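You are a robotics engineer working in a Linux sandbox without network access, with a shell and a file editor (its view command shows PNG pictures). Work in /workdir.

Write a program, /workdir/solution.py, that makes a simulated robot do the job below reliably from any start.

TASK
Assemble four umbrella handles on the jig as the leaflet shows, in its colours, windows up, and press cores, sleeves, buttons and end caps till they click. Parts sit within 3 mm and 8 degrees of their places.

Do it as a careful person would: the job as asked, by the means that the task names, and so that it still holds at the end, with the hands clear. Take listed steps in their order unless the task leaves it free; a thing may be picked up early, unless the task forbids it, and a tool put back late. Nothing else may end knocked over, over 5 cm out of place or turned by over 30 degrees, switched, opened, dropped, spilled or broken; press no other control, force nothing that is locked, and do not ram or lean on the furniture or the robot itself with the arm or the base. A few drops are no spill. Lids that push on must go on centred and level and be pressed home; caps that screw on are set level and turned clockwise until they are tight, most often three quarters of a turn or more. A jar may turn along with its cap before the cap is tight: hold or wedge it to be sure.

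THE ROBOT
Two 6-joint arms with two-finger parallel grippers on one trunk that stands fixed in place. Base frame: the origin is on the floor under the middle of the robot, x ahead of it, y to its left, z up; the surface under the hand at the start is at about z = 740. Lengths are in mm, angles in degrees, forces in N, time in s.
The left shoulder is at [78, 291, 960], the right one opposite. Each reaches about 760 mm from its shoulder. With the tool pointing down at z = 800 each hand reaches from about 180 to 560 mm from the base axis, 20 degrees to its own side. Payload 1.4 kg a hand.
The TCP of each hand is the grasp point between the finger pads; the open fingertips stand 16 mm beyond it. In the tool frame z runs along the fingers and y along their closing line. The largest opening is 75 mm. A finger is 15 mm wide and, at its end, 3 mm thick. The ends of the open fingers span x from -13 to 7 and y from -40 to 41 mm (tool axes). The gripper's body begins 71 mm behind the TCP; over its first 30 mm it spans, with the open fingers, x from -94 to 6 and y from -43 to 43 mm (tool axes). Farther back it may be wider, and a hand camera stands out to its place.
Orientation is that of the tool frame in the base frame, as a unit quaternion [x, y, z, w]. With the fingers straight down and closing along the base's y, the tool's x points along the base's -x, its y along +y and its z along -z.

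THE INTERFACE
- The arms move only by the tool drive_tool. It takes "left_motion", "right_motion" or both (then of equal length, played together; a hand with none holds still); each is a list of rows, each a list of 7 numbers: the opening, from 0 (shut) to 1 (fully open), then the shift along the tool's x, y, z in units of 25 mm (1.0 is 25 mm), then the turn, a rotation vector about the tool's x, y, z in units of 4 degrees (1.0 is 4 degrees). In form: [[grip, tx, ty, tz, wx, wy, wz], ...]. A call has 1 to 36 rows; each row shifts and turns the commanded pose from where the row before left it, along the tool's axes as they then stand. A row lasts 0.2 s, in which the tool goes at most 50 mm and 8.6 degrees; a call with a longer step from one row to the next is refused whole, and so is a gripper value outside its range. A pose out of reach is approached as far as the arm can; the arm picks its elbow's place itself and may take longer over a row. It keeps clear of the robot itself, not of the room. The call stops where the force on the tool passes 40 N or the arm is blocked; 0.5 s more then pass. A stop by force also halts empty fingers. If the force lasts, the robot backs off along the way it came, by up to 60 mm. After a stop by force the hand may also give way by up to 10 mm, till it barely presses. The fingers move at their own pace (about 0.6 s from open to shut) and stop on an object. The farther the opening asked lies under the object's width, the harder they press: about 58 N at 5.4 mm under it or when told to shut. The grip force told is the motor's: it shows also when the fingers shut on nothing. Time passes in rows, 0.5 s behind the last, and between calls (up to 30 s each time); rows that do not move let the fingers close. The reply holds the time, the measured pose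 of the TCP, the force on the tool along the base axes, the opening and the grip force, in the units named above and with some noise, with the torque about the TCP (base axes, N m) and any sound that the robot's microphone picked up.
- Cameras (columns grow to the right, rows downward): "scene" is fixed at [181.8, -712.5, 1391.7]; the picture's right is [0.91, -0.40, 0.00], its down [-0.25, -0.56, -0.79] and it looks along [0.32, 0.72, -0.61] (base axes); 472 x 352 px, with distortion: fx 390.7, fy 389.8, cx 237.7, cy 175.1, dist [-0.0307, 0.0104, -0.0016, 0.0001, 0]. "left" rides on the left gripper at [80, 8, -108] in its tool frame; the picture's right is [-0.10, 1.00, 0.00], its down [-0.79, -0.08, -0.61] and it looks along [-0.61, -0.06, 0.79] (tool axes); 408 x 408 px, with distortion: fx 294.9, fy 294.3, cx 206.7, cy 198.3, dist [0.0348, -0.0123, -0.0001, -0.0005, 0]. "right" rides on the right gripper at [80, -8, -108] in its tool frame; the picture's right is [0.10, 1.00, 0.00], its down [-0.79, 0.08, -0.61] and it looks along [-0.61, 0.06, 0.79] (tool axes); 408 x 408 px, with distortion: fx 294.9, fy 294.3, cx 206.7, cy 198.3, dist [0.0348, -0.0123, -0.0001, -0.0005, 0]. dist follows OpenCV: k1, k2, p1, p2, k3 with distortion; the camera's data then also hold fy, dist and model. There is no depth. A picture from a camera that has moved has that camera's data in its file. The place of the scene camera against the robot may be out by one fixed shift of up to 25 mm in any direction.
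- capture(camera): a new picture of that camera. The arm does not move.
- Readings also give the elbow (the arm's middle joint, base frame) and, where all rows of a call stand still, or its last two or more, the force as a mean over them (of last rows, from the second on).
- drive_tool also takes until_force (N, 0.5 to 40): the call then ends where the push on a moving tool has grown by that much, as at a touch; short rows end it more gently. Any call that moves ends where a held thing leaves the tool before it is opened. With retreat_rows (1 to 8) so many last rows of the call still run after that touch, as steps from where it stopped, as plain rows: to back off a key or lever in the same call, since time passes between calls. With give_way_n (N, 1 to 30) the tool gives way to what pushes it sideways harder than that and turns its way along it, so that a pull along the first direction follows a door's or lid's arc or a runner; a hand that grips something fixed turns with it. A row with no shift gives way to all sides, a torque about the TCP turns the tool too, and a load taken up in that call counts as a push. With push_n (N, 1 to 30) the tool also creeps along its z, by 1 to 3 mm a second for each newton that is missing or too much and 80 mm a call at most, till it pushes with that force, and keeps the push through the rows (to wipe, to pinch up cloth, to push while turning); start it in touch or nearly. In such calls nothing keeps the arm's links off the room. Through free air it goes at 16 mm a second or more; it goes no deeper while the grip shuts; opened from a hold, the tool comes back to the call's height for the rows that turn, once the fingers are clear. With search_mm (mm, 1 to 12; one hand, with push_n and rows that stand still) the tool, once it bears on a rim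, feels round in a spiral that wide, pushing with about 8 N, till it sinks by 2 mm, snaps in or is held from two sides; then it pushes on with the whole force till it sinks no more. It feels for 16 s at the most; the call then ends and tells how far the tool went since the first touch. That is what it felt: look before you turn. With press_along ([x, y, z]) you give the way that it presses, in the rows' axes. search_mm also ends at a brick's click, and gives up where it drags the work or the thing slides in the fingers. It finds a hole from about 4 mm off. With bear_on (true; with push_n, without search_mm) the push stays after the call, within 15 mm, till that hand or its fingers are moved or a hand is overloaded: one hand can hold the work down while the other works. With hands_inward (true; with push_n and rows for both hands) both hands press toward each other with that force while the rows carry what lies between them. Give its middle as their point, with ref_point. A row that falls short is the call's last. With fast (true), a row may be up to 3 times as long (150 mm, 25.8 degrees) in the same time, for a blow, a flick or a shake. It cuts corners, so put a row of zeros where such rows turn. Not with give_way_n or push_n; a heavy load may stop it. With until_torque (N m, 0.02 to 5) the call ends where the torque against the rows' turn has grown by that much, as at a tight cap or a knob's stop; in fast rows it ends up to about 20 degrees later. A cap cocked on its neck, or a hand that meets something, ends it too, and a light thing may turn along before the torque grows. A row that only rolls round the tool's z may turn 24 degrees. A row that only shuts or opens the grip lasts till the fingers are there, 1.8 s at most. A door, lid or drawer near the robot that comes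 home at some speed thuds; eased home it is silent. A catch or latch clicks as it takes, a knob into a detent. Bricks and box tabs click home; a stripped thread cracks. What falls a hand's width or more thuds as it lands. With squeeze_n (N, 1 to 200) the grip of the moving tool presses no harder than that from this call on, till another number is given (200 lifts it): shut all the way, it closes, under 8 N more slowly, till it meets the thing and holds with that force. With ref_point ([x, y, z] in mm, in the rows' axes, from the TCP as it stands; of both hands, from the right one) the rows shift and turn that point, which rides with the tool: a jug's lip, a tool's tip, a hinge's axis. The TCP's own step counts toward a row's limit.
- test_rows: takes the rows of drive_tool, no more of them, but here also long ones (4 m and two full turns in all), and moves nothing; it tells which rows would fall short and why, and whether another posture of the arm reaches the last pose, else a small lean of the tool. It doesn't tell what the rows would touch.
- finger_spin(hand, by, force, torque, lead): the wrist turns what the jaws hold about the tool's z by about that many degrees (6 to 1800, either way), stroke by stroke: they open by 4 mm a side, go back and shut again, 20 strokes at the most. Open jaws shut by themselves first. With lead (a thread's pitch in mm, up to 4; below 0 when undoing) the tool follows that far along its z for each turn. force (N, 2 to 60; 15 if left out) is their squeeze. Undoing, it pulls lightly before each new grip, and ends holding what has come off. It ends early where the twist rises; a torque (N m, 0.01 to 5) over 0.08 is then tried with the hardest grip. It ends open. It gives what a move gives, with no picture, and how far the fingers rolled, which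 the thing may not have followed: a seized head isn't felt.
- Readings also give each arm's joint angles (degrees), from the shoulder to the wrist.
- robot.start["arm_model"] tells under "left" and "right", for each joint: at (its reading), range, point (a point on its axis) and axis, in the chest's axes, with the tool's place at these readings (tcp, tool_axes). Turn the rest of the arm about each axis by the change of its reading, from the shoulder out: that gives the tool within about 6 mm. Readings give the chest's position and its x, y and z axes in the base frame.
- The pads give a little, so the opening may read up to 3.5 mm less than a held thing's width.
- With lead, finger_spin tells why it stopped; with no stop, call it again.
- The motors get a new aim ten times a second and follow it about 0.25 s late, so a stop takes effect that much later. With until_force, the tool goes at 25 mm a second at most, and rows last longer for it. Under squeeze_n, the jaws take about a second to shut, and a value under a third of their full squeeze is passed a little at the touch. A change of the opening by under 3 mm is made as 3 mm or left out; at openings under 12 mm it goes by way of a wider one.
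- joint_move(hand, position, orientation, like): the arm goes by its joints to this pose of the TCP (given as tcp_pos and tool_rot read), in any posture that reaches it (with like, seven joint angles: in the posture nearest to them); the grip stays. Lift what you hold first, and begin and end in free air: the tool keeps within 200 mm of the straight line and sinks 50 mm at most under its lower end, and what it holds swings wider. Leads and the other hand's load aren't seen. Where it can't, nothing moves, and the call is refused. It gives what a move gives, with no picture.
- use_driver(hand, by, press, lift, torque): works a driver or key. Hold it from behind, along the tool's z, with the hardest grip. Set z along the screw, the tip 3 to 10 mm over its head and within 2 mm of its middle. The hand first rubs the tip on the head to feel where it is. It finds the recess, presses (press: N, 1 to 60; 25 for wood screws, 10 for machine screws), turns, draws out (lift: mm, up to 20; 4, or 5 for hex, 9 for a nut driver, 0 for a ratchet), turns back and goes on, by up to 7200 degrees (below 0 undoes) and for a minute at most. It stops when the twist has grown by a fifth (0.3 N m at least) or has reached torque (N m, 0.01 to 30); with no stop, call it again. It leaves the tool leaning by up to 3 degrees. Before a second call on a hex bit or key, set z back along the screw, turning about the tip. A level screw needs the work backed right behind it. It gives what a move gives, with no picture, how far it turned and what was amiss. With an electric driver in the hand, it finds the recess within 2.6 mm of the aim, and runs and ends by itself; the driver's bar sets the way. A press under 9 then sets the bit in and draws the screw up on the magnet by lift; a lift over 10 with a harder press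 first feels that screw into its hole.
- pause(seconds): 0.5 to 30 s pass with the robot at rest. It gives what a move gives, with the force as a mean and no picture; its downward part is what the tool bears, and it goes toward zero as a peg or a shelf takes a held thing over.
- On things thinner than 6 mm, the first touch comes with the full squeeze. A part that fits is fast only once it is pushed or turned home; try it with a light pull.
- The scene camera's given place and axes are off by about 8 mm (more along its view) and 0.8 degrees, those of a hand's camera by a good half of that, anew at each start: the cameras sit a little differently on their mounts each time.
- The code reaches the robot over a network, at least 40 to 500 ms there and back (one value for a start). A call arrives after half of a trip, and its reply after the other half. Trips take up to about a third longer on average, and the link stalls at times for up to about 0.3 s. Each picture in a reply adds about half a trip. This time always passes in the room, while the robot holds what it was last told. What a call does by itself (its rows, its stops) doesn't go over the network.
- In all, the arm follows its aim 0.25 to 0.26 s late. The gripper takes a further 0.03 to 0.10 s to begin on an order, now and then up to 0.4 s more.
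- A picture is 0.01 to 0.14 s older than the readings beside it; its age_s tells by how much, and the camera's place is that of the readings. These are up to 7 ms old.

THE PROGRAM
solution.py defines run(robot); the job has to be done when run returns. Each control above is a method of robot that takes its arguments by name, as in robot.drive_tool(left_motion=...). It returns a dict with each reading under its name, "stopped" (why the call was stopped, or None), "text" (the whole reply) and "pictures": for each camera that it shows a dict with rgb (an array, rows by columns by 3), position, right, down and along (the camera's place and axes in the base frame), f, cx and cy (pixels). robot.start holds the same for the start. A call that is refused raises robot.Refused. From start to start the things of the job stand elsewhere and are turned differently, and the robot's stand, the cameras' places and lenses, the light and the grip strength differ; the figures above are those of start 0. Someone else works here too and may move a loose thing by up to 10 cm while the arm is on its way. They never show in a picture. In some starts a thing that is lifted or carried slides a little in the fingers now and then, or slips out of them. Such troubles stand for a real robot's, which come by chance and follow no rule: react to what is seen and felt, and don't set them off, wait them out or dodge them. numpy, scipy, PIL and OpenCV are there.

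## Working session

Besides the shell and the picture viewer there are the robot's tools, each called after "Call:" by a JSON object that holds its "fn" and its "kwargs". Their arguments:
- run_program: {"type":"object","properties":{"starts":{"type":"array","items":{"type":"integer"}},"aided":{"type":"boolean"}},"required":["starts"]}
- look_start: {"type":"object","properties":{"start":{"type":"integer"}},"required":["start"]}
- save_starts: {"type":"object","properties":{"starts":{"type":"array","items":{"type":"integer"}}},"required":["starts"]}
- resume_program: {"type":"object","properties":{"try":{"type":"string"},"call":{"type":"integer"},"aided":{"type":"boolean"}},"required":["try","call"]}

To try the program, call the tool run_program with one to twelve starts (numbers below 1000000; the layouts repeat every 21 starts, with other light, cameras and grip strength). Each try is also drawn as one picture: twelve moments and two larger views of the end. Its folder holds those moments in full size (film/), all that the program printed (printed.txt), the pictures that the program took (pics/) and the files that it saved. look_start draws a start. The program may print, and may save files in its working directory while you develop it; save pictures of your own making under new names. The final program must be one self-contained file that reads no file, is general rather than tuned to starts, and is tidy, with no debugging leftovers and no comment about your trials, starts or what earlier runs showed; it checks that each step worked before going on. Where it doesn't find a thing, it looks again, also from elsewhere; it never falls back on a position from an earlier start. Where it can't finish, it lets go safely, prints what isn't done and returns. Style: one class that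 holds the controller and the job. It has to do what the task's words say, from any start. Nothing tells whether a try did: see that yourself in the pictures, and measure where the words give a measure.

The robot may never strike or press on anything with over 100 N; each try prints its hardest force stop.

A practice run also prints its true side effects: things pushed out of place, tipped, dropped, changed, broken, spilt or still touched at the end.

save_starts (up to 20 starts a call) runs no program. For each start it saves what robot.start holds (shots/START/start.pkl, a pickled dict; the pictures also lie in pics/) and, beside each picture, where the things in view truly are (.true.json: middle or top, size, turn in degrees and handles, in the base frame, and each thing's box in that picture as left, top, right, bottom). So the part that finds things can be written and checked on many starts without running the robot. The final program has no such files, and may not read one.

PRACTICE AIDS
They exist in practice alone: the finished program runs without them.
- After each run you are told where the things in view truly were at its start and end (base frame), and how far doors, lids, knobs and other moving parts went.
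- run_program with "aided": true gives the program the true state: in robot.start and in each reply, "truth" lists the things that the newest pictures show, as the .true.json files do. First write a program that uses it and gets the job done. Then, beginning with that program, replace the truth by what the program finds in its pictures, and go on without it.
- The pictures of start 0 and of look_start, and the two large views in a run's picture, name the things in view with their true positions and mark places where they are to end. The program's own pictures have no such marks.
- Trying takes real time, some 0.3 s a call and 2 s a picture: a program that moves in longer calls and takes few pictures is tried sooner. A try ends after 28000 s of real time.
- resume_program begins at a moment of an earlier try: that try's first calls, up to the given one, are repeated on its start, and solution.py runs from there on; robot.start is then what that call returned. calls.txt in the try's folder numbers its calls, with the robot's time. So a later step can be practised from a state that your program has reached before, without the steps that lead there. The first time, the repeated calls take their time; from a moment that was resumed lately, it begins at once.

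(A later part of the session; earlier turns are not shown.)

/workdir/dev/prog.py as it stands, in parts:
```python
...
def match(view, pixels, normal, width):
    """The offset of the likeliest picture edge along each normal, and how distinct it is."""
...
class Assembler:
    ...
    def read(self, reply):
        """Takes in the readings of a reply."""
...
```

```bash
cd /workdir; cat src/d_job.py
```

```text
# ---------------------------------------------------------------------------------- the robot

HANDS = ('left', 'right')
ROW_UNIT, ROW_GRAIN = np.repeat([[25, 4], [.1, .01]], 3, axis=1)    # of a row's shift in mm and its turn in degrees
FEELING = .1                                                # the pace of a move that may end in a touch
MOST_FORCE = 42.                                            # N
MOST_LAG = 27.5                                             # if a joint trails by more, the arm counts as blocked

# The soft joints, from the shoulder to the wrist.
STIFFNESS = np.array([80., 80, 80, 10, 10, 10])             # N m per radian
FRICTION = np.array([.38, .62, .2, .65, .67, .56])          # degrees by which a joint trails its command
LEVER_FRICTION = np.array([0, .0011, .0009, .0022, 0, 0])   # more for each mm that the tool stands out from it
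BEND_FRICTION = np.array([0, .008, .0045, 0, 0, 0])         # and for each degree that it is bent
EASE = np.array([.13, .22, .18, .29, .29, .27])             # so much less lag is left after a small step
KICK = np.array([.1, .4, .3, .5, .5, .5])                   # the brief extra lead that frees a joint
SCATTER = np.array([.08, .16, .2, .15, .1, .1])             # by how much a small step misses
SLACK = np.array([.14, .07, .1, .15, .15, .15])             # the play that no calibration foretells
SLACK_TRAVEL = np.array([.8, 8, 8, 8, 4, 4])                # the travel that renews it
FLEX = np.array([.3, .1, .07, .08, .15, .13])               # the share of a small lag that the motors don't read
SMALL_LAGS = np.array([[-.46, -1.54, -1.32, -.94, -.66, -.6], [.46, 1.43, .72, .72, .77, .66]])
LAG_AT_EASE = {'left': (-.03, -.1, -.22, 0, .01, .08), 'right': (0, -.4, .02, -.02, .1, .11)}

# The errors that are estimated: for each arm those of its joints' zeros, their play, its base and its tool;
# then that of the jig's place.
OFFSET, PLAY, BASE, TOOL = (slice(6 * i, 6 * i + 6) for i in range(4))
JIG = slice(48, 54)
USUAL_ERRORS = np.r_[0, .3, .3, 0, 0, 0, np.zeros(6), 2.8, 0, -.7, 0, -.53, 0, 0, 0, -2, 0, -.1, 0]

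# The workplace.
SAFE_HEIGHT = 826.                                          # over the jig, the holders and the parts
TABLE_SIDE = 603.                                           # how far to the left of the jig the room's wall stands
TRUNK_EDGE = np.array([161., 834])                          # x and z of the upper front edge of the robot's stand
SEARCH_MIDDLE = shift(500, 70, PEG_HEIGHT)                  # round which the jig is looked for
PLATE = plain([block(-74, 0, -160, 160, -42, -33.8)])       # the jig's plate, in the jig's frame
CELLS = np.array([[(x, y, TABLE + 5) for y in range(-560, 740, 3)] for x in range(170, 725, 3)])

# Poses of the tool: at rest and for pictures of the whole table (as `around` takes them), and for close looks.
PARKED = 260, 25, 950
SWEEP = ((260, -35, 930, -12, -45), (230, -28, 930, -12, 0), (230, 15, 930, -12, 0), (230, 45, 930, -12, 0),
         (370, 33, 940, 0, 0), (470, 26, 950, 18, 0), (470, 4, 950, 18, 0), (370, 8, 940, 0, 0), (370, -22, 940, 0, 0),
         (470, -18, 950, 18, 0), (435, -20, 885, 0, 90), (330, 0, 930, 0, 0), (300, 25, 930, 0, -45))
OUTLOOKS = [turn('z', yaw) @ turn('y', -pitch) @ DOWN @ turn('z', roll)
            for yaw in range(-90, 91, 15) for pitch in range(-25, 46, 10) for roll in range(-90, 91, 45)]
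ASIDES = np.array(list(product(np.arange(-4, 4.1, .25), repeat=2)))     # where a part may go in, from its seat


def base_of(hand):
    return shift(60, 300 if hand == 'left' else -300, 920)


def around(hand, radius, bearing, height, pitch=0., roll=0.):
    """A tool pose by its distance from the arm's base, its bearing toward the arm's own side and its lean outward."""
    pose = shift(60, -300, height) @ turn('z', -bearing) @ shift(radius) @ turn('y', -pitch) @ DOWN @ turn('z', -roll)
    return pose * MIRROR[hand]


def flex(lag):
    """How far the links trail the motors' readings when those trail their commands by so much."""
    return (FLEX - .04) * np.clip(lag, *SMALL_LAGS) + .04 * lag


def sag(joints):
    """How far the weight of the arm bends its shoulder and wrist beyond what the motors read."""
    return np.sin(np.radians(np.cumsum(joints * (0, 1, 1, 1, 0, 0), -1))) * (0, .48, 0, .75, 0, 0)


class Assembler:
    """The controller of both arms, and the job."""

    def __init__(self, robot):
        self.robot = robot
        self.troubles = RuntimeError, ValueError, LookupError, cv2.error, robot.Refused
        self.chance = np.random.default_rng(0)          # varies views and places from one go to the next
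        self.clicks = self.sweeps = 0                   # how many were heard, and made
        self.errors, self.doubt = self.first_guess()
        self.sightings = []                             # of the jig, till the arms are calibrated
        self.kinds = part_kinds()
        self.work = jig_shape()                         # the jig with what is on it
        self.rolls = np.zeros(4)                        # of the cores on their pegs
        self.things, self.fixtures = [], []             # the parts; the holders and what else stands about
        self.bare = self.top = self.wood = None         # the table's free cells, its outline, the holders' cells
        self.blanks, self.failures = [], []             # finds and grasps that came to nothing
        self.arms = {hand: Record(span=slice(24 * index, 24 * index + 24), opening=75., drag=np.zeros((2, 6)),
                                  table=np.float32([5.14, .08, .21]), held=None, grip=None, adrift=True, owed=np.eye(4))
                     for index, hand in enumerate(HANDS)}
        self.read(robot.start)
        for hand, arm in self.arms.items():
            arm.command = arm.anchor = arm.home = arm.joints
            arm.mount = inv(forward(hand, arm.joints)[0]) @ self.camera_reading(robot.start['pictures'][hand])
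            arm.camera = arm.mount

    # ------------------------------------------------------------------------------ where the hands truly are

    @staticmethod
    def first_guess():
        """The errors before any picture, and their covariance; an arm's turn its tool more than they shift it."""
        sizes = np.r_[.45, .25, .55, 2.8, 1.5, 2.4, SLACK, 1, 1, 1.8, .18, .25, .01, .4, .25, 1.5, .12, .12, .3]
        doubts = []
        for hand in HANDS:
            pose, jacobian = forward(hand, np.array([0., 35, 86, 59, 90, 0]))
            mix = np.eye(24)
            mix[12:15, OFFSET] = -pose[:3, :3] @ jacobian[:3]
            doubts.append(mix @ np.diag(sizes ** 2) @ mix.T)
        return np.r_[USUAL_ERRORS, USUAL_ERRORS, np.zeros(6)], block_diag(*doubts, spread([50, 80, .5], [.05, .05, 8]))

    def tool(self, hand, sensitivity=False):
        """The tool's true pose, as far as it is known; also its twist for each of the arm's errors, if asked."""
        arm = self.arms[hand]
        errors = self.errors[arm.span]
        links = self.links(hand) + errors[OFFSET] + errors[PLAY] * self.kept(hand) + sag(arm.joints)
        pose, jacobian = forward(hand, links)
        pose = base_of(hand) @ twist(errors[BASE]) @ inv(base_of(hand)) @ pose @ twist(errors[TOOL])
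        if sensitivity:
            return pose, np.c_[jacobian, jacobian, adjoint(inv(pose) @ base_of(hand)), np.eye(6)]
        return pose

    def angles(self, hand, poses):
        """The angles that the motors would read, but for their flex, at true tool poses; and the room to the limits."""
        errors = self.errors[self.arms[hand].span]
        base = base_of(hand) @ twist(errors[BASE]) @ inv(base_of(hand))
        links, room = inverse(hand, inv(base) @ poses @ inv(twist(errors[TOOL])))
        return links - errors[OFFSET] - errors[PLAY] * self.kept(hand) - sag(links), room

    @property
    def jig(self):
        return SEARCH_MIDDLE @ twist(self.errors[JIG])

    def kept(self, hand):
        """The share of each joint's play that is still as it was at the hand's last picture."""
        arm = self.arms[hand]
        return np.exp(-np.maximum(np.abs(arm.joints - arm.anchor) - .08, 0) / SLACK_TRAVEL)

    def note_joints(self, hand, joints):
        """Brings what is known of an arm's play up to the joint angles of a picture."""
        arm, keep = self.arms[hand], np.ones(len(self.errors))
        arm.joints = joints
        keep[arm.span][PLAY] = self.kept(hand)
        fresh = np.zeros(len(self.errors))
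        fresh[arm.span][PLAY] = SLACK ** 2
        self.errors *= keep
        self.doubt = self.doubt * np.outer(keep, keep) + np.diag(fresh * (1 - keep ** 2))
        arm.anchor = joints

    def listen(self, reply):
        """Counts the click in a reply, if there is one."""
        self.clicks += 'snap' in str(reply.get('heard'))
        return reply

    def read(self, reply):
        """Takes in the readings of a reply."""
        for hand, arm in self.arms.items():
            joints = np.delete(reply[hand + '_joint angles'], 2)
            pose, jacobian = forward(hand, joints)
            miss = apply(inv(pose), reply[hand + '_tcp_pos'])
            arm.joints = joints + jacobian[:3].T @ np.linalg.solve(jacobian[:3] @ jacobian[:3].T + 2 * np.eye(3), miss)
            arm.gap = reply[hand + '_finger_gap']
        return self.listen(reply)

    # ------------------------------------------------------------------------------ looking

    @staticmethod
    def camera_reading(picture):
        axes = np.c_[picture['right'], picture['down'], picture['along']]
        return frame(Rotation.from_matrix(axes).as_matrix(), picture['position'])

    def look(self, hand):
        """A new picture from a hand's camera, with what is needed to place it later."""
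        arm = self.arms[hand]
        picture = self.listen(self.robot.capture(camera=hand))['pictures'][hand]
        self.note_joints(hand, inverse(hand, self.camera_reading(picture) @ inv(arm.mount))[0])
        view = prepare(picture, arm.table)
        view.hand, view.joints, view.command, view.gap = hand, arm.joints, arm.command, arm.gap
        self.place_view(view)
        return view

    def place_view(self, view):
        """Works out where a picture was taken from, and what the hand hides in it."""
        arm = self.arms[view.hand]
        now = arm.joints, arm.command
        arm.joints, arm.command = view.joints, view.command
        tool, view.sensitivity = self.tool(view.hand, True)
        arm.joints, arm.command = now
        view.pose = tool @ arm.camera
        fingers = combine([(inv(arm.camera), finger_shape(view.gap))])
        view.blockers, view.free = fingers.planes, ~cover(view, fingers.solids, 3)

    def calibrate_camera(self, hand, views):
        """Finds where the camera sits on its hand from the fingers in its pictures."""
        arm, fingers = self.arms[hand], finger_shape(views[0].gap)
        nominal = inv(arm.mount)
        doubt = adjoint(arm.mount) @ spread([3, 3, 5.5], .35) @ adjoint(arm.mount).T
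        views = [sharpen(prepare(view.lens, arm.table)) for view in views]
        pose = max((fit(view, fingers, nominal, doubt * 3, reach=24, start=shift(z=depth) @ nominal)
                    for view in views[:3] for depth in (-9, -3, 3, 9)), key=lambda result: result.support).pose
        for _ in range(2):
            results = [fit(view, fingers, pose, spread(3, 1), widths=(1.4, 1)) for view in views]
            information = sum(result.information for result in results) * 4 / len(views)
            pull = sum(result.information @ untwist(inv(pose) @ result.pose) for result in results) * 4 / len(views)
            pull += inv(doubt) @ untwist(inv(pose) @ nominal)
            pose = pose @ twist(np.linalg.solve(information + inv(doubt), pull))
        arm.camera = inv(pose)

    def balance_colours(self, hand, views):
        """Takes the commonest pale yellow on the table's plane for the table's tone in this camera."""
        grid, tones = np.array(list(product(range(230, 640, 12), range(-450, 560, 12), [TABLE]))), []
        for view in views:
            points = apply(inv(view.pose), grid)
            pixels = project(view.lens, points)
            seen = (points[:, 2] > 50) & (pixels > 0).all(1) & (pixels < view.rgb.shape[0]).all(1)
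            tones.append(sample(view.tone, pixels[None])[0][seen])
        tones = np.vstack(tones)
        tones = tones[(tones[:, 0] > -.4) & (norm(tones[:, 1:], axis=1) < .15)]
        middle = np.median(tones, axis=0)
        for _ in range(4):
            middle = np.median(tones[norm(tones[:, 1:] - middle[1:], axis=1) < .05], axis=0)
        self.arms[hand].table += middle
        for view in views:
            vars(view).update(vars(prepare(view.lens, self.arms[hand].table)))
            self.place_view(view)

    def find_jig(self, view):
        """Looks for the jig by the coloured labels on its wall; tells whether it was found."""
        self.note_joints(view.hand, view.joints)
        self.place_view(view)
        pose, slopes = self.expect_jig(view)
        doubt = slopes @ self.doubt @ slopes.T + spread(.5, .2)
        marks = []
        for y, colour, area in zip(PEGS, ('red', 'blue', 'pink', 'teal'), (60, 200, 200, 200)):
            for blob in blobs(view, patches(view, colour)[0], PEG_HEIGHT + 14, .3 * area, 2 * area):
                if np.abs(blob.place - apply(self.jig, (0, y, 0))).max() < 170:
                    marks.append(((9.2, y, 14), blob.pixel, blob.place))
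        pairs = [(a, b) for a, b in product(marks, marks)
                 if a[0][1] > b[0][1] and norm((a[2] - b[2]) / (a[0][1] - b[0][1]) - (0, 1, 0)) < .4]
        pairs.sort(key=lambda pair: pair[1][0][1] - pair[0][0][1])
        best, sharp = None, sharpen(view)
        for group in pairs[:8] + [(mark,) for mark in marks[:6]]:
            points, pixels = (np.array([mark[i] for mark in group]) for i in (0, 1))
            for roll in (0, -4, 4):
                start = pin(view, pose @ turn('x', roll), doubt, points, pixels)
                result = fit(sharp, self.work, pose, 2 * doubt, reach=5, widths=(5, 4, 3, 2, 1.4, 1, 1), start=start)
                if result.support > 80 and (best is None or result.quality > best.quality):
                    best = result
            if best and best.quality > .72:
                break
        if best is None or best.quality < .58:
            return False
        self.learn(view, best)
        return True

    def expect_jig(self, view):
        """Where the jig should be in a view, and how that depends on the errors."""
        pose = inv(view.pose) @ self.jig
        slopes = np.zeros((6, len(self.errors)))
        slopes[:, self.arms[view.hand].span] = -adjoint(inv(self.arms[view.hand].camera @ pose)) @ view.sensitivity
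        slopes[:, JIG] = np.eye(6)
        return pose, slopes

    def learn(self, view, result):
        """Corrects the errors by a fit of the jig; a surprise is put down to the joints' play."""
        noise = inv(result.information + 1e-4 * np.eye(6)) + spread(.1, .03)
        if self.sightings is not None:
            self.sightings.append((view, result.pose, noise))
            self.solve_errors()
        else:
            pose, slopes = self.expect_jig(view)
            miss, play = untwist(inv(pose) @ result.pose), np.zeros(len(self.errors))
            play[self.arms[view.hand].span][PLAY] = SLACK ** 2
            surprise = miss @ inv(slopes @ self.doubt @ slopes.T + noise) @ miss
            self.doubt += np.diag(play) * np.clip(surprise / 12 - 1, 0, 4)
            gain = self.doubt @ slopes.T @ inv(slopes @ self.doubt @ slopes.T + noise)
            self.errors = self.errors + gain @ miss
            self.doubt = self.doubt - gain @ slopes @ self.doubt
            self.doubt = (self.doubt + self.doubt.T) / 2
        self.place_view(view)

    def solve_errors(self):
        """Works the errors out anew from all the sightings of the jig so far, with little weight on odd ones."""
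        usual, doubt = self.first_guess()
        for stage in range(5):
            information = inv(doubt)
            pull = information @ (usual - self.errors)
            for view, seen, noise in self.sightings:
                self.place_view(view)
                pose, slopes = self.expect_jig(view)
                miss, play = untwist(inv(pose) @ seen), slopes[:, self.arms[view.hand].span][:, PLAY]
                weight = inv(noise + play @ np.diag(SLACK ** 2) @ play.T)
                weight /= 1 + (stage > 1) * miss @ weight @ miss / 24
                play[:] = 0
                information = information + slopes.T @ weight @ slopes
                pull = pull + slopes.T @ weight @ miss
            self.doubt = inv(information)
            self.errors = self.errors + self.doubt @ pull

    def sight_jig(self, view, blockers=None):
        """Measures the jig in a view and learns from it; tells whether that worked."""
        pose, slopes = self.expect_jig(view)
        doubt = slopes @ self.doubt @ slopes.T * 3 + spread(.3, .1)
        edges = visible(view, pose, self.work, blockers)[0]
        if len(edges) < 60:
            return False
        jacobian = outline(view, pose, edges)[2]
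        reach = min(40., 1.5 * np.sqrt(np.percentile(np.einsum('ij,jk,ik->i', jacobian, doubt, jacobian), 80)))
        widths, least = ((5, 4, 3, 2, 1.4, 1), .55) if reach > 12 else ((2.5, 2, 1.4, 1), .4)
        result = fit(sharpen(view), self.work, pose, doubt, blockers, reach, widths)
        if result.quality < least:
            return False
        self.learn(view, result)
        return True

    # ------------------------------------------------------------------------------ motors

    def rows(self, hand, commands):
        """The rows of drive_tool that take an arm's command through (joint angles, pace) pairs.

        The robot rounds each row, so the next one makes up for what is then still owed.
        """
        arm, rows = self.arms[hand], []
        for goal, pace in commands:
            for count in range(1, 200):
                poses = [forward(hand, q)[0] for q in np.linspace(arm.command, goal, count + 1)]
                steps = np.array([untwist(inv(a) @ b) for a, b in zip(poses, poses[1:])])
                if norm((steps / ROW_UNIT).reshape(-1, 3), axis=1).max() < 1.95 * pace:
                    break
            for step in steps:
                wanted = arm.owed @ twist(step)
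                rounded = np.round(untwist(wanted) / ROW_GRAIN) * ROW_GRAIN
                arm.owed = inv(twist(rounded)) @ wanted
                rows.append([arm.opening / 75, *(rounded / ROW_UNIT).tolist()])
            arm.command = np.array(goal)
        return rows

    def drive(self, commands, rest=0):
        """Plays joint commands, given for each hand that moves; tells why it stopped, if it did."""
        rows = {hand: self.rows(hand, goals) for hand, goals in commands.items()}
        count = max(map(len, rows.values())) + rest
        for hand in rows:
            rows[hand] += [[self.arms[hand].opening / 75] + [0.] * 6] * (count - len(rows[hand]))
        for first in range(0, count, 36):
            motions = {hand + '_motion': rows[hand][first:first + 36] for hand in rows}
            reply = self.read(self.robot.drive_tool(**motions))
            if reply['stopped'] or 'out of reach' in reply['text']:
                return self.note_stop(reply)
        return None

    def note_stop(self, reply):
        """A stop leaves both arms commanded to about where they are; gives its reason."""
        for arm in self.arms.values():
            arm.command, arm.adrift = arm.joints.copy(), True
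        return reply['stopped'] or 'out of reach'

    def take_command(self, hand, joints):
        """Goes to joint angles in free air, which also makes them the known command."""
        arm, pose = self.arms[hand], forward(hand, joints)[0]
        position, quaternion = pose[:3, 3].tolist(), Rotation.from_matrix(pose[:3, :3]).as_quat().tolist()
        reply = self.read(self.robot.joint_move(hand=hand, position=position, orientation=quaternion))
        arm.command, arm.adrift = np.array(joints), False
        if reply['stopped']:
            self.note_stop(reply)
```

```bash
cd /workdir; sed -n 838,862p runs/072_start1051/calls.txt | cut -c1-260; cat dev/ex.py | head -120; grep -h "press\[" runs/07[12]_start*/out.txt | awk '{print $2,$4}' | sort | uniq -c | sort -k1nr | head -20
```

```text
838 1296.6 s drive_tool
839 1298.7 s drive_tool
840 1299.8 s drive_tool
841 1301.7 s drive_tool
842 1304.5 s drive_tool
843 1305.4 s drive_tool
844 1306.3 s drive_tool
845 1307.2 s drive_tool
846 1308.1 s drive_tool
847 1309.0 s drive_tool
848 1310.0 s drive_tool
849 1310.9 s drive_tool
850 1311.8 s drive_tool
851 1312.7 s drive_tool
852 1315.0 s drive_tool
853 1317.8 s drive_tool
854 1320.3 s drive_tool
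855 1322.5 s drive_tool
856 1323.4 s drive_tool
857 1326.7 s drive_tool
858 1327.8 s drive_tool
859 1329.5 s drive_tool
860 1330.7 s drive_tool
861 1332.0 s drive_tool
862 1333.1 s drive_tool
import sys;sys.path.insert(0,'/workdir/dev')
from dv import *
import traceback,resource
def quiet(): sys.stdout=open('out.txt','w',buffering=1)
class Abort(BaseException): pass
class Proxy:
    limit=2300
    def __init__(s,r): s.r=r; s.n=0; s.start=r.start; s.Refused=r.Refused; s.truth=r.start.get('truth') or []; s.t=0; s.seen={}
    def __getattr__(s,k):
        f=getattr(s.r,k)
        def g(**a):
            s.n+=1
            if s.n>s.limit: raise Abort()
            r=f(**a); s.t=r.get('time_s',s.t)
            if k=='capture': s.truth=r.get('truth') or []; s.seen.update({t['name']:t for t in s.truth})
            else:
                ex=[l for l in r['text'].split('\n') if l and not l.startswith(('time_s','left_','right_','chest','truth','right joints allow','left joints allow','stops so far','head pan')) and 'hardest press' not in l]
                if ex: print('   [%d] REPLY'%s.n,' | '.join(ex)[:200])
            return r
        return g
def pd(P): return '(%.0f %.0f %.0f) yaw %.0f tilt %.0f'%(*P[:3,3],np.degrees(np.arctan2(P[1,0],P[0,0])),np.degrees(np.arccos(np.clip(P[2,2],-1,1))))
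def td(t): return '%s %s %s s%.2f'%(t.colour,t.kind.name,pd(t.pose),t.score)
class X(Assembler):
    def __init__(s,robot):
        quiet(); s.last=None; Assembler.__init__(s,Proxy(robot)); pickle.dump(robot.start,open('start.pkl','wb')); s.resumed=False; s.slot=0; s.troubles=(RuntimeError,robot.Refused)
    def save(s,name):
        d={k:v for k,v in s.__dict__.items() if k not in('robot','reply','last','view','troubles')}; d['_n']=s.robot.n
        pickle.dump(d,open('state_%04d.pkl'%s.robot.n,'wb')); print('== %s  call %d t %.0f cpu %.0f MB %d'%(name,s.robot.n,s.robot.t,time.process_time(),resource.getrusage(0).ru_maxrss//1024))
    @classmethod
    def restore(cls,robot,f):
        quiet(); s=cls.__new__(cls); s.last=None; d=load(f); s.robot=Proxy(robot); s.robot.n=d.pop('_n'); s.__dict__.update(d); s.resumed=True; s.troubles=(RuntimeError,robot.Refused)
        K=part_kinds()
        for a in s.arms.values(): a.__dict__.setdefault('owed',np.eye(4))
        for k in K: s.kinds[k].__dict__.update(K[k].__dict__)
        for t in s.things: t.__dict__.setdefault('berth',0)
        s.__dict__.setdefault('rolls',np.zeros(4))
        for h,a in s.arms.items():
            if np.shape(a.home)==(4,4): a.home=inverse(h,a.home)[0]
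        return s
    def keep(s,name,**k):
        v=s.view; a=s.arms[v.hand]
        pickle.dump(dict(tag=name,n=v.n,h=v.hand,gap=v.gap,c=v.command,q=v.joints,truth=s.robot.truth,pose=v.pose,camera=a.camera,jig=s.jig,grip=a.grip if a.held else None,held=a.held and a.held.kind.name,table=a.table.copy(),**k),open('looks.pkl','ab'))
    def near(s,th,r=45):
        T=sorted([t for t in s.robot.truth if t['name'].endswith(th.kind.name)],key=lambda t:norm(t['centre']-th.pose[:3,3]))
        return ' | true %s (%.0f %.0f %.0f) yaw %s tilt %s'%(T[0]['name'],*T[0]['centre'],T[0].get('yaw'),T[0].get('tilt')) if T and norm(T[0]['centre']-th.pose[:3,3])<r else ' | no truth near'
    def off(s,h):
        a=s.arms[h]; o=s.offset(h,s.slot); return '%.1f (%.1f %.1f) r%s'%(o[0],*o[1],np.round(untwist(inv(s.jig)@s.tool(h)@a.grip)[3:],1))
    # ---- logged steps
    def look(s,h):
        s.view=Assembler.look(s,h); s.view.n=s.robot.n; s.keep('look'); return s.view
    def find_all(s):
        if s.resumed: return True
        r=Assembler.find_all(s); print('FIND_ALL',r); return r
    def clear_jig(s):
        if any(s.in_the_way(t.pose[:3,3]) for t in s.loose('catch')+s.loose('button')): s.save('clear')
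        return Assembler.clear_jig(s)
    def fit_part(s,kind,slot):
        if not s.fitted(kind,slot): s.slot=slot; s.kind=kind; s.save('%s %d'%(kind.name,slot))
        return Assembler.fit_part(s,kind,slot)
    def persist(s,step,tries): return Assembler.persist(s,step,min(tries,14))
    def recover(s):
        print('   in',' < '.join(f.name for f in traceback.extract_tb(sys.exc_info()[2])[::-1] if 'prog.py' in f.filename),'call',s.robot.n); Assembler.recover(s)
    def find_jig(s,v):
        r=Assembler.find_jig(s,v); print('   find_jig',v.hand,r,pd(s.jig)); return r
    def take_stock(s,views):
        pickle.dump(dict(calls=[v.n for v in views],errors=s.errors,doubt=s.doubt,arms={h:(a.camera,a.table) for h,a in s.arms.items()}),open('survey_%04d.pkl'%s.robot.n,'wb'))
        Assembler.take_stock(s,views); print('STOCK call',s.robot.n,'fixtures',[('tray '+pd(f.pose)) if len(f.shape.edges) else np.round(f.shape.solids[0].mean(0)).tolist() for f in s.fixtures])
        for t in s.loose(): print('     ',td(t))
    def inspect(s,th):
        t=td(th); n=s.robot.n; r=Assembler.inspect(s,th); print('  inspect[%d+%d] %s -> %s'%(n,s.robot.n-n,t,pd(th.pose)+' s%.2f'%th.score+s.near(th) if r else 'NONE'+s.near(th,130))); return r
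    def feel_floor(s,th,v): z=th.pose[2,3]; Assembler.feel_floor(s,th,v); print('   floor %.2f'%(th.pose[2,3]-z))
    def press_button(s,h,th,slot):
        n=s.robot.n; r=Assembler.press_button(s,h,th,slot); print('  BUTTON[%d]'%n,r,th.slot); return r
    def revisit(s,th,slot): print('  REVISIT',td(th)); Assembler.revisit(s,th,slot)
    def poke(s,h,p):
        r=Assembler.poke(s,h,p); print('   poke',(s.tool(h)-tips_on(s.tool(h),p))[:3,3],s.near(Record(kind=s.kind,pose=shift(*p))),'at',p); return r
    def shift_aside(s,th,slot,direct=None):
        print('  stage? %s direct %s'%(td(th),direct and '%s %.1f'%(direct.hand,direct.cost))); r=Assembler.shift_aside(s,th,slot,direct)
        if r: print('  STAGED',td(th),'call',s.robot.n)
        return r
    def pick(s,th,plan,exact):
        print('  pick[%d] %s cost %.1f w %.1f open %.1f'%(s.robot.n,plan.hand,plan.cost,plan.width,plan.opening),np.round(untwist(plan.grasp@DOWN),1),'tool',np.round(untwist(plan.start@plan.grasp@DOWN)[3:])); Assembler.pick(s,th,plan,exact)
    def mount(s,h,slot):
        print('  mount[%d]'%s.robot.n); th=s.arms[h].held; Assembler.mount(s,h,slot); print('  MOUNTED',th.kind.name,slot,'clicks',s.clicks)
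    def enter(s,h,slot,b):
        r=Assembler.enter(s,h,slot,b); print('  entered[%d]'%s.robot.n,r); return r
    def settle(s,h,*a,**k):
        n=s.robot.n; r=Assembler.settle(s,h,*a,**k); print('   settle %.2f in %d'%(r,s.robot.n-n),untwist(inv(s.tool(h)@(a[2] if len(a)>2 else np.eye(4)))@a[0]) if r>2 else ''); return r
    def press(s,h,d):
        p=s.tool(h)[:3,3]; r=Assembler.press(s,h,d); print('  press[%d]'%s.robot.n,r,'of %.1f'%norm(s.strongest(h,s.arms[h].joints,d,0)),s.tool(h)[:3,3]-p); return r
    def slide(s,h,slot,goal):
        o=s.off(h); r=Assembler.slide(s,h,slot,goal); print('   slide',o,'->',s.off(h)); return r
    def nudge(s,h,*a): Assembler.nudge(s,h,*a); print('   nudge',a[1:],s.off(h) if s.arms[h].held else '')
    def note_roll(s,v,slot): Assembler.note_roll(s,v,slot); print('   CORE ROLL',slot,'%.1f'%s.rolls[slot])
    def find_button(s,h,th,slot):
        r=Assembler.find_button(s,h,th,slot); print('  FIND BUTTON',r if r is None else pd(r),s.near(Record(kind=th.kind,pose=s.seat(th.kind,slot)))); return r
    def note_touch(s,h,e): print('   touch %.2f'%e); Assembler.note_touch(s,h,e)
    def locate(s,th,v):
        P=th.pose; q=Assembler.locate(s,th,v); print('   locate[%d] %s %s'%(v.n,th.kind.name,q if th.pose is not P or not q else 'hidden'),untwist(inv(P)@th.pose),s.near(th)); s.keep('loc',kind=th.kind.name,thing=th.pose); return q
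    def check_grip(s,v):
        a=s.arms[v.hand]; P=a.first_grip; q=a.grip_quality; Assembler.check_grip(s,v); print('   grip[%d] gap %.1f Q %.2f'%(v.n,a.gap,2*a.grip_quality-q),untwist(inv(P)@a.grip),'' if P is a.first_grip else 'SLID'); s.keep('grip')
    def check_roll(s,a,v):
        P=a.grip; Assembler.check_roll(a,v)
        if P is not a.grip: print('   ROLL',untwist(inv(P)@a.grip)[3])
    def sight_jig(s,v,b=None):
        P=inv(v.pose)@s.jig; s.last=None; r=Assembler.sight_jig(s,v,b); print('   jig[%d]'%v.n,r,untwist(inv(P)@inv(v.pose)@s.jig)); s.keep('jig'); return r
    def check_catch(s,h,th,slot):
        try: return Assembler.check_catch(s,h,th,slot)
        finally: print('  catch check[%d]'%s.robot.n,s.near(Record(kind=th.kind,pose=s.seat(th.kind,slot))))
def go(robot,resume=None,cls=X):
    s=cls.restore(robot,resume) if resume else cls(robot)
    try: s.assemble(); s.save('end')
    except Abort: print('ABORT')
    except Exception: traceback.print_exc(file=sys.stdout)
    for h,a in s.arms.items(): print('drag',h,a.drag.ravel())
     65 True 42.0
     11 False 42.0
      6 True 24.8
      5 True 24.2
      5 True 24.4
      4 True 20.4
      4 True 20.8
      4 True 21.1
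      4 True 21.2
      4 True 24.1
      4 True 24.6
      4 True 24.9
      4 True 25.0
      4 True 25.6
      4 True 27.9
      3 True 19.9
      3 True 21.0
      3 True 21.7
      3 True 22.6
      3 True 22.8
```

```bash
cd /workdir; grep -H "force on the tool" runs/0[4-7]*_start*/out.txt | sed -E 's/\(the readings.*//; s/the force on the tool passed its limit//; s/runs\///; s/\/out.txt//; s/ +/ /g' | cut -c1-140 | tail -70
```

```text
041_start114: [886] REPLY stopped in row 1 (right hand): at 40 N 
046_start85: [1033] REPLY stopped in row 5 (left hand): at 56 N 
046_start85: [1046] REPLY stopped in row 5 (left hand): at 53 N 
046_start85: [1059] REPLY stopped in row 5 (left hand): at 54 N 
046_start85: [1072] REPLY stopped in row 5 (left hand): at 56 N 
048_start218: [673] REPLY stopped in row 9 (left hand): at 40 N 
065_start650: [395] REPLY stopped in row 1 (right hand): at 40 N 
071_start845: [887] REPLY stopped in row 3 (right hand): at 40 N 
072_start1051: [855] REPLY heard: snap | stopped in row 8 (left hand): at 88 N 
072_start1061: [997] REPLY stopped in row 1 (right hand): at 62 N 
072_start1061: [1019] REPLY stopped in row 8 (right hand): at 40 N 
```

```bash
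cd /workdir; cat > tmp/pb.py <<'E'
import re,glob,collections
res=[]
for f in sorted(glob.glob('runs/0[4-7]*_start*/out.txt')):
    if int(f[5:8])<48: continue
    L=open(f).read().split('\n')
    for i,l in enumerate(L):
        m=re.match(r'\s+press\[(\d+)\] (\w+) of ([\d.]+) (.*)',l)
        if m and 'nudge (4, ' in ''.join(L[i-3:i]) and 'poke' in ''.join(L[i-4:i]):
            blk=L[i-7:i]
            j=[int(x) for b in blk for x in re.findall(r'jig\[(\d+)\]',b)]
            s=[int(x) for b in blk for x in re.findall(r'settle [\d.]+ in (\d+)',b)]
            if j and s:
                n=int(m[1])-j[-1]-4-s[-1]-1
                pk=[b for b in blk if 'poke' in b][-1]
                t=re.findall(r'tilt (\d+)',pk)
                res.append((m[2],n,f[5:-8],t and int(t[0]),m[4]))
c=collections.Counter((r[0],r[1]) for r in res)
for k in sorted(c): print(k,c[k])
for r in res:
    if r[1]>=7: print(r)
E
python tmp/pb.py
```

```text
('False', 8) 3
('False', 9) 5
('False', 11) 1
('False', 13) 16
('True', 3) 12
('True', 4) 66
('True', 5) 64
('True', 6) 25
('True', 7) 3
('True', 13) 1
('True', 7, '048_start211', 2, '[-0.66 -1.86 -0.9 ]')
('False', 8, '048_start228', 2, '[ 4.07 -3.36 -4.74]')
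('False', 8, '048_start228', 2, '[-0.88 -0.9  -1.75]')
('False', 13, '048_start228', 177, '[ 1.72  3.14 -0.08]')
('False', 13, '048_start228', 177, '[1.11 0.6  0.68]')
('True', 7, '057_start50010', 1, '[-0.13 -0.59 -1.41]')
('False', 13, '057_start50010', 178, '[-0.74 -3.73 -0.02]')
('False', 13, '057_start50010', 178, '[-1.14 -4.11 -0.33]')
('False', 8, '057_start50019', 0, '[ 6.45 -8.2  -7.28]')
('False', 9, '057_start50019', 0, '[ 0.03 -0.67 -1.45]')
('False', 13, '057_start50019', 180, '[-0.85 -3.34 -0.91]')
('False', 13, '057_start50019', 180, '[-0.13 -4.26 -0.34]')
('True', 7, '057_start50019', 4, '[ 0.46 -1.59 -0.78]')
('False', 13, '065_start641', 179, '[ 0.88  1.26 -0.56]')
('False', 13, '065_start641', 179, '[-0.14 -0.37 -1.02]')
('False', 9, '065_start648', 20, '[-0.12 -0.14 -1.62]')
('False', 9, '065_start648', 14, '[-1.47  0.25  0.55]')
('False', 13, '071_start844', 180, '[-1.06 -2.71 -1.14]')
('False', 13, '071_start844', 180, '[-1.02 -2.53 -0.65]')
('False', 13, '072_start1050', 179, '[-0.48 -3.01 -0.18]')
('False', 13, '072_start1050', 179, '[-0.93 -2.18 -0.48]')
('True', 13, '072_start1051', 6, '[-14.46 -49.04 -60.24]')
('False', 9, '072_start1058', 2, '[ 5.03 -3.6  -7.75]')
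('False', 13, '072_start1059', 179, '[ 0.36 -2.6  -0.03]')
('False', 13, '072_start1059', 179, '[-0.69 -3.43  0.03]')
('False', 9, '072_start1061', 166, '[-1.62 -1.43 -1.55]')
('False', 11, '072_start1061', 180, '[ 2.23 -0.47 -0.33]')
('False', 13, '072_start1064', 180, '[-1.   -3.4   0.12]')
('False', 13, '072_start1064', 180, '[-0.33 -3.66  0.03]')
```

```bash
cd /workdir; for f in 048_start228 057_start50019 072_start1058 065_start648; do echo $f; grep -B4 -A2 -E "press\[[0-9]+\] False of 42" runs/$f/out.txt | grep -v -E "jig\[|settle" | sed -E 's/ +/ /g' | cut -c1-200 | head -24; done
```

```text
048_start228
 poke [1.26 2.35 0.15] | true white button (494 109 804) yaw -1.0 tilt 2 at [495.42 111.28 808. ]
 nudge (4, 2) 
 press[949] False of 42.0 [ 4.07 -3.36 -4.74]
 poke [ 2.33 2.58 -0.97] | true white button (493 108 804) yaw 1.0 tilt 2 at [495.42 111.28 807.99]
 nudge (4, 3) 
 [967] REPLY stopped in row 2 (right hand): the arm was blocked (hand on something outside); the commanded pose is now the measured one
 press[968] False of 42.0 [-0.88 -0.9 -1.75]
 stage? white button (495 111 802) yaw 0 tilt 180 s0.89 direct None
 pick[970] left cost 8.6 w 16.3 open 30.3 [ 0. 5.1 -14.1 -117.6 -117.6 -18.6] tool [-14. 14. 89.]
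--
 poke [-0.38 -0.34 -1.18] | true yellow button (495 -50 803) yaw 0.0 tilt 177 at [495.76 -48.65 807.96]
 nudge (4, 2) 
 press[1390] False of 42.0 [ 1.72 3.14 -0.08]
 poke [ 0.06 0.27 -1.09] | true yellow button (495 -50 803) yaw 0.0 tilt 177 at [495.77 -48.64 807.96]
 nudge (4, 3) 
 press[1412] False of 42.0 [1.11 0.6 0.68]
 stage? yellow button (496 -49 802) yaw 0 tilt 180 s0.90 direct None
 pick[1414] right cost 11.0 w 11.2 open 25.2 [ -2.6 0. -14.8 -179. 0. 18.8] tool [ 0. -12. 0.]
057_start50019
 poke [2.94 1.67 0.38] | true white button (495 110 804) yaw 1.0 tilt 0 at [495.35 110.69 808.06]
 nudge (4, 2) 
 press[891] False of 42.0 [ 6.45 -8.2 -7.28]
 poke [ 4.88 6.21 -0.55] | true white button (493 110 804) yaw -6.0 tilt 0 at [495.35 110.69 808.06]
 nudge (4, 3) 
 [910] REPLY stopped in row 2 (right hand): the arm was blocked (hand on something outside); the commanded pose is now the measured one
 press[911] False of 42.0 [ 0.03 -0.67 -1.45]
 stage? white button (495 111 803) yaw 0 tilt 180 s0.91 direct None
 pick[913] left cost 8.6 w 16.3 open 30.3 [ 0. 5.1 -14.1 -117.6 -117.6 -18.6] tool [-14. 14. 89.]
--
 poke [ 1.49 -0.36 -0.5 ] | true white button (495 109 803) yaw -180.0 tilt 180 at [495.27 110.67 808.08]
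 nudge (4, 2) 
 press[1020] False of 42.0 [-0.85 -3.34 -0.91]
 poke [-1.04 0.09 -0.46] | true white button (495 109 803) yaw -180.0 tilt 180 at [495.27 110.67 808.08]
 nudge (4, 3) 
 press[1041] False of 42.0 [-0.13 -4.26 -0.34]
 stage? white button (495 111 803) yaw 0 tilt 180 s0.89 direct None
 pick[1043] left cost 8.6 w 16.3 open 30.3 [ 0. 5.1 -14.1 -117.6 -117.6 -18.6] tool [-14. 14. 89.]
072_start1058
 poke [3. 2.57 2.21] | true white button (495 58 804) yaw 0.0 tilt 2 at [494.69 59.94 808.24]
 nudge (4, 2) 
 [938] REPLY stopped in row 1 (right hand): the arm was blocked (hand on something outside); the commanded pose is now the measured one
 press[939] False of 42.0 [ 5.03 -3.6 -7.75]
065_start648
 [636] REPLY stopped in row 9 (left hand): the arm was blocked; the commanded pose is now the measured one
 press[637] False of 25.4 [7.03 2.23 0.24]
 [653] REPLY stopped in row 8 (left hand): the arm was blocked; the commanded pose is now the measured one
 press[654] False of 42.0 [2.29 2.19 0.07]
 grip[656] gap 38.2 Q 0.08 [-0.12 -0.17 -0.81 0.07 -0.26 0.15] 
--
 poke [ 2.09 1.47 -0.55] | true white button (489 111 805) yaw -3.0 tilt 20 at [495.26 111.05 808.13]
 nudge (4, 2) 
 [946] REPLY stopped in row 1 (right hand): the arm was blocked (hand on something outside); the commanded pose is now the measured one
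 press[947] False of 42.0 [-0.12 -0.14 -1.62]
--
 poke [ 0.72 0.54 -0.48] | true black button (495 29 805) yaw 2.0 tilt 14 at [495.59 31.23 808.05]
 nudge (4, 2) 
 press[1716] False of 42.0 [-1.47 0.25 0.55]
```

```bash
cd /workdir; for f in 057_start50019 072_start1058; do echo $f; grep -B9 -A8 -m1 -E "press\[[0-9]+\] False of 42" runs/$f/out.txt | sed -E 's/ +/ /g' | cut -c1-200 | head -24; done; grep -A8 "== button 1" runs/072_start1058/out.txt | grep pick; grep -A12 "== button 1" runs/072_start1051/out.txt | grep pick; grep -n "def tips_on" -A6 src/*.py; grep -n "button" src/c_models.py
```

```text
057_start50019
 jig[867] True [ 0.83 -0.44 0.11 0.06 0.08 -0.1 ]
 settle 3.21 in 4 [ 0.43 0.44 -3.53 -0.78 0.71 0.06]
 slide 9.5 (-0.5 -0.5) r[ 0.8 -0.7 -0.1] -> 1.6 (0.6 0.4) r[ 1. -1.2 -0.2]
 nudge (2.2, 1.3) 1.6 (1.0 0.9) r[ 1. -1.3 -0.2]
 entered[873] [0. 0.]
 jig[877] True [-2.21 -0.27 -0.53 -0.04 0.35 -0.05]
 settle 0.75 in 1 
 poke [2.94 1.67 0.38] | true white button (495 110 804) yaw 1.0 tilt 0 at [495.35 110.69 808.06]
 nudge (4, 2) 
 press[891] False of 42.0 [ 6.45 -8.2 -7.28]
 jig[894] True [-4.46 2.87 0.42 0.11 0.37 0.35]
 settle 0.78 in 3 
 poke [ 4.88 6.21 -0.55] | true white button (493 110 804) yaw -6.0 tilt 0 at [495.35 110.69 808.06]
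 nudge (4, 3) 
 [910] REPLY stopped in row 2 (right hand): the arm was blocked (hand on something outside); the commanded pose is now the measured one
 press[911] False of 42.0 [ 0.03 -0.67 -1.45]
 stage? white button (495 111 803) yaw 0 tilt 180 s0.91 direct None
 pick[913] left cost 8.6 w 16.3 open 30.3 [ 0. 5.1 -14.1 -117.6 -117.6 -18.6] tool [-14. 14. 89.]
072_start1058
 settle 0.92 in 0 
 slide 5.2 (0.3 0.1) r[1.2 0.3 0.1] -> 3.1 (0.5 0.5) r[1.4 0.1 0. ]
 nudge (2.2, 1.3) 1.5 (-0.2 1.6) r[1.6 0.1 0.2]
 entered[920] [0. 0.]
 jig[924] True [ 0.14 -0.4 -0.74 -0.01 0.07 -0.05]
 settle 0.43 in 1 
 poke [3. 2.57 2.21] | true white button (495 58 804) yaw 0.0 tilt 2 at [494.69 59.94 808.24]
 nudge (4, 2) 
 [938] REPLY stopped in row 1 (right hand): the arm was blocked (hand on something outside); the commanded pose is now the measured one
 press[939] False of 42.0 [ 5.03 -3.6 -7.75]
 jig[942] True [-1.35 -0.52 -1.25 -0.23 0.25 0.12]
 settle 4.37 in 3 [-4.68 2.45 -3.65 -0.06 -1.24 -0.26]
 poke [-5.73 -4.9 -4.52] | true white button (493 58 804) yaw -1.0 tilt 2 at [494.68 59.92 808.25]
 jig[951] True [ 0.21 -0.21 0.52 -0.02 0.01 0.01]
 FIND BUTTON (491 58 804) yaw -1 tilt 26 | true white button (494 59 804) yaw -4.0 tilt 2
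 stage? white button (491 58 804) yaw -1 tilt 26 s0.88 direct None
 pick[951] left cost 0.1 w 11.2 open 25.2 [ -0.8 0. 17.1 0. -10. 0. ] tool [ 2. -36. -0.]
 jig[958] True [-1. 0.32 0.15 -0.01 0.2 -0.05]
  pick[889] right cost 1.5 w 11.2 open 25.2 [ -4.2   0.   17.2   0.  -30.    0. ] tool [ 25. -23.  82.]
  pick[980] left cost 0.0 w 11.2 open 25.2 [ -0.8   0.   17.1   0.  -10.    0. ] tool [ -2. -10. -29.]
  pick[743] right cost 0.1 w 11.2 open 25.2 [ -0.8   0.   17.1   0.  -10.    0. ] tool [ 5. -8. 33.]
  pick[765] left cost 0.2 w 11.2 open 25.2 [ -0.8   0.   17.1   0.  -10.    0. ] tool [  0. -12.  44.]
src/c_models.py:178:def tips_on(tool, point):
src/c_models.py-179-    """The pose of a tool, turned as it is, that puts the lowest edge of its fingertips on a point."""
src/c_models.py-180-    return frame(tool[:3, :3], point) @ shift(np.clip(100 * tool[2, 0], -5, 5) - .5, 0, -16)
src/c_models.py-181-
src/c_models.py-182-
src/c_models.py-183-def small_grasps(level, most_pitch, sides):
src/c_models.py-184-    """Grasps of a catch or button: across y from above for the jig, and across any of the sides to move it."""
59:    """A sleeve: a tube with the button's window on top, and a boss for the cap behind it."""
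94:    """A catch: a square ring under a flat head that takes the button."""
107:def button_shape():
108:    """A button: a box with rounded edges."""
184:    """Grasps of a catch or button: across y from above for the jig, and across any of the sides to move it."""
223:    """Whether a thing is a catch or button that sits in a handle, and not on the table or a holder."""
228:    """The pose in which a catch or button comes to rest that was let go at a tilt."""
276:    button_sides = [(same, 11.2), (turn('z', 90), 16.3), (turn('x', 90), 8.4)]
287:        lowered('button', button_shape(), small_grasps(.3, 30, button_sides), colours=BUTTONS, area=(55, 400),
```

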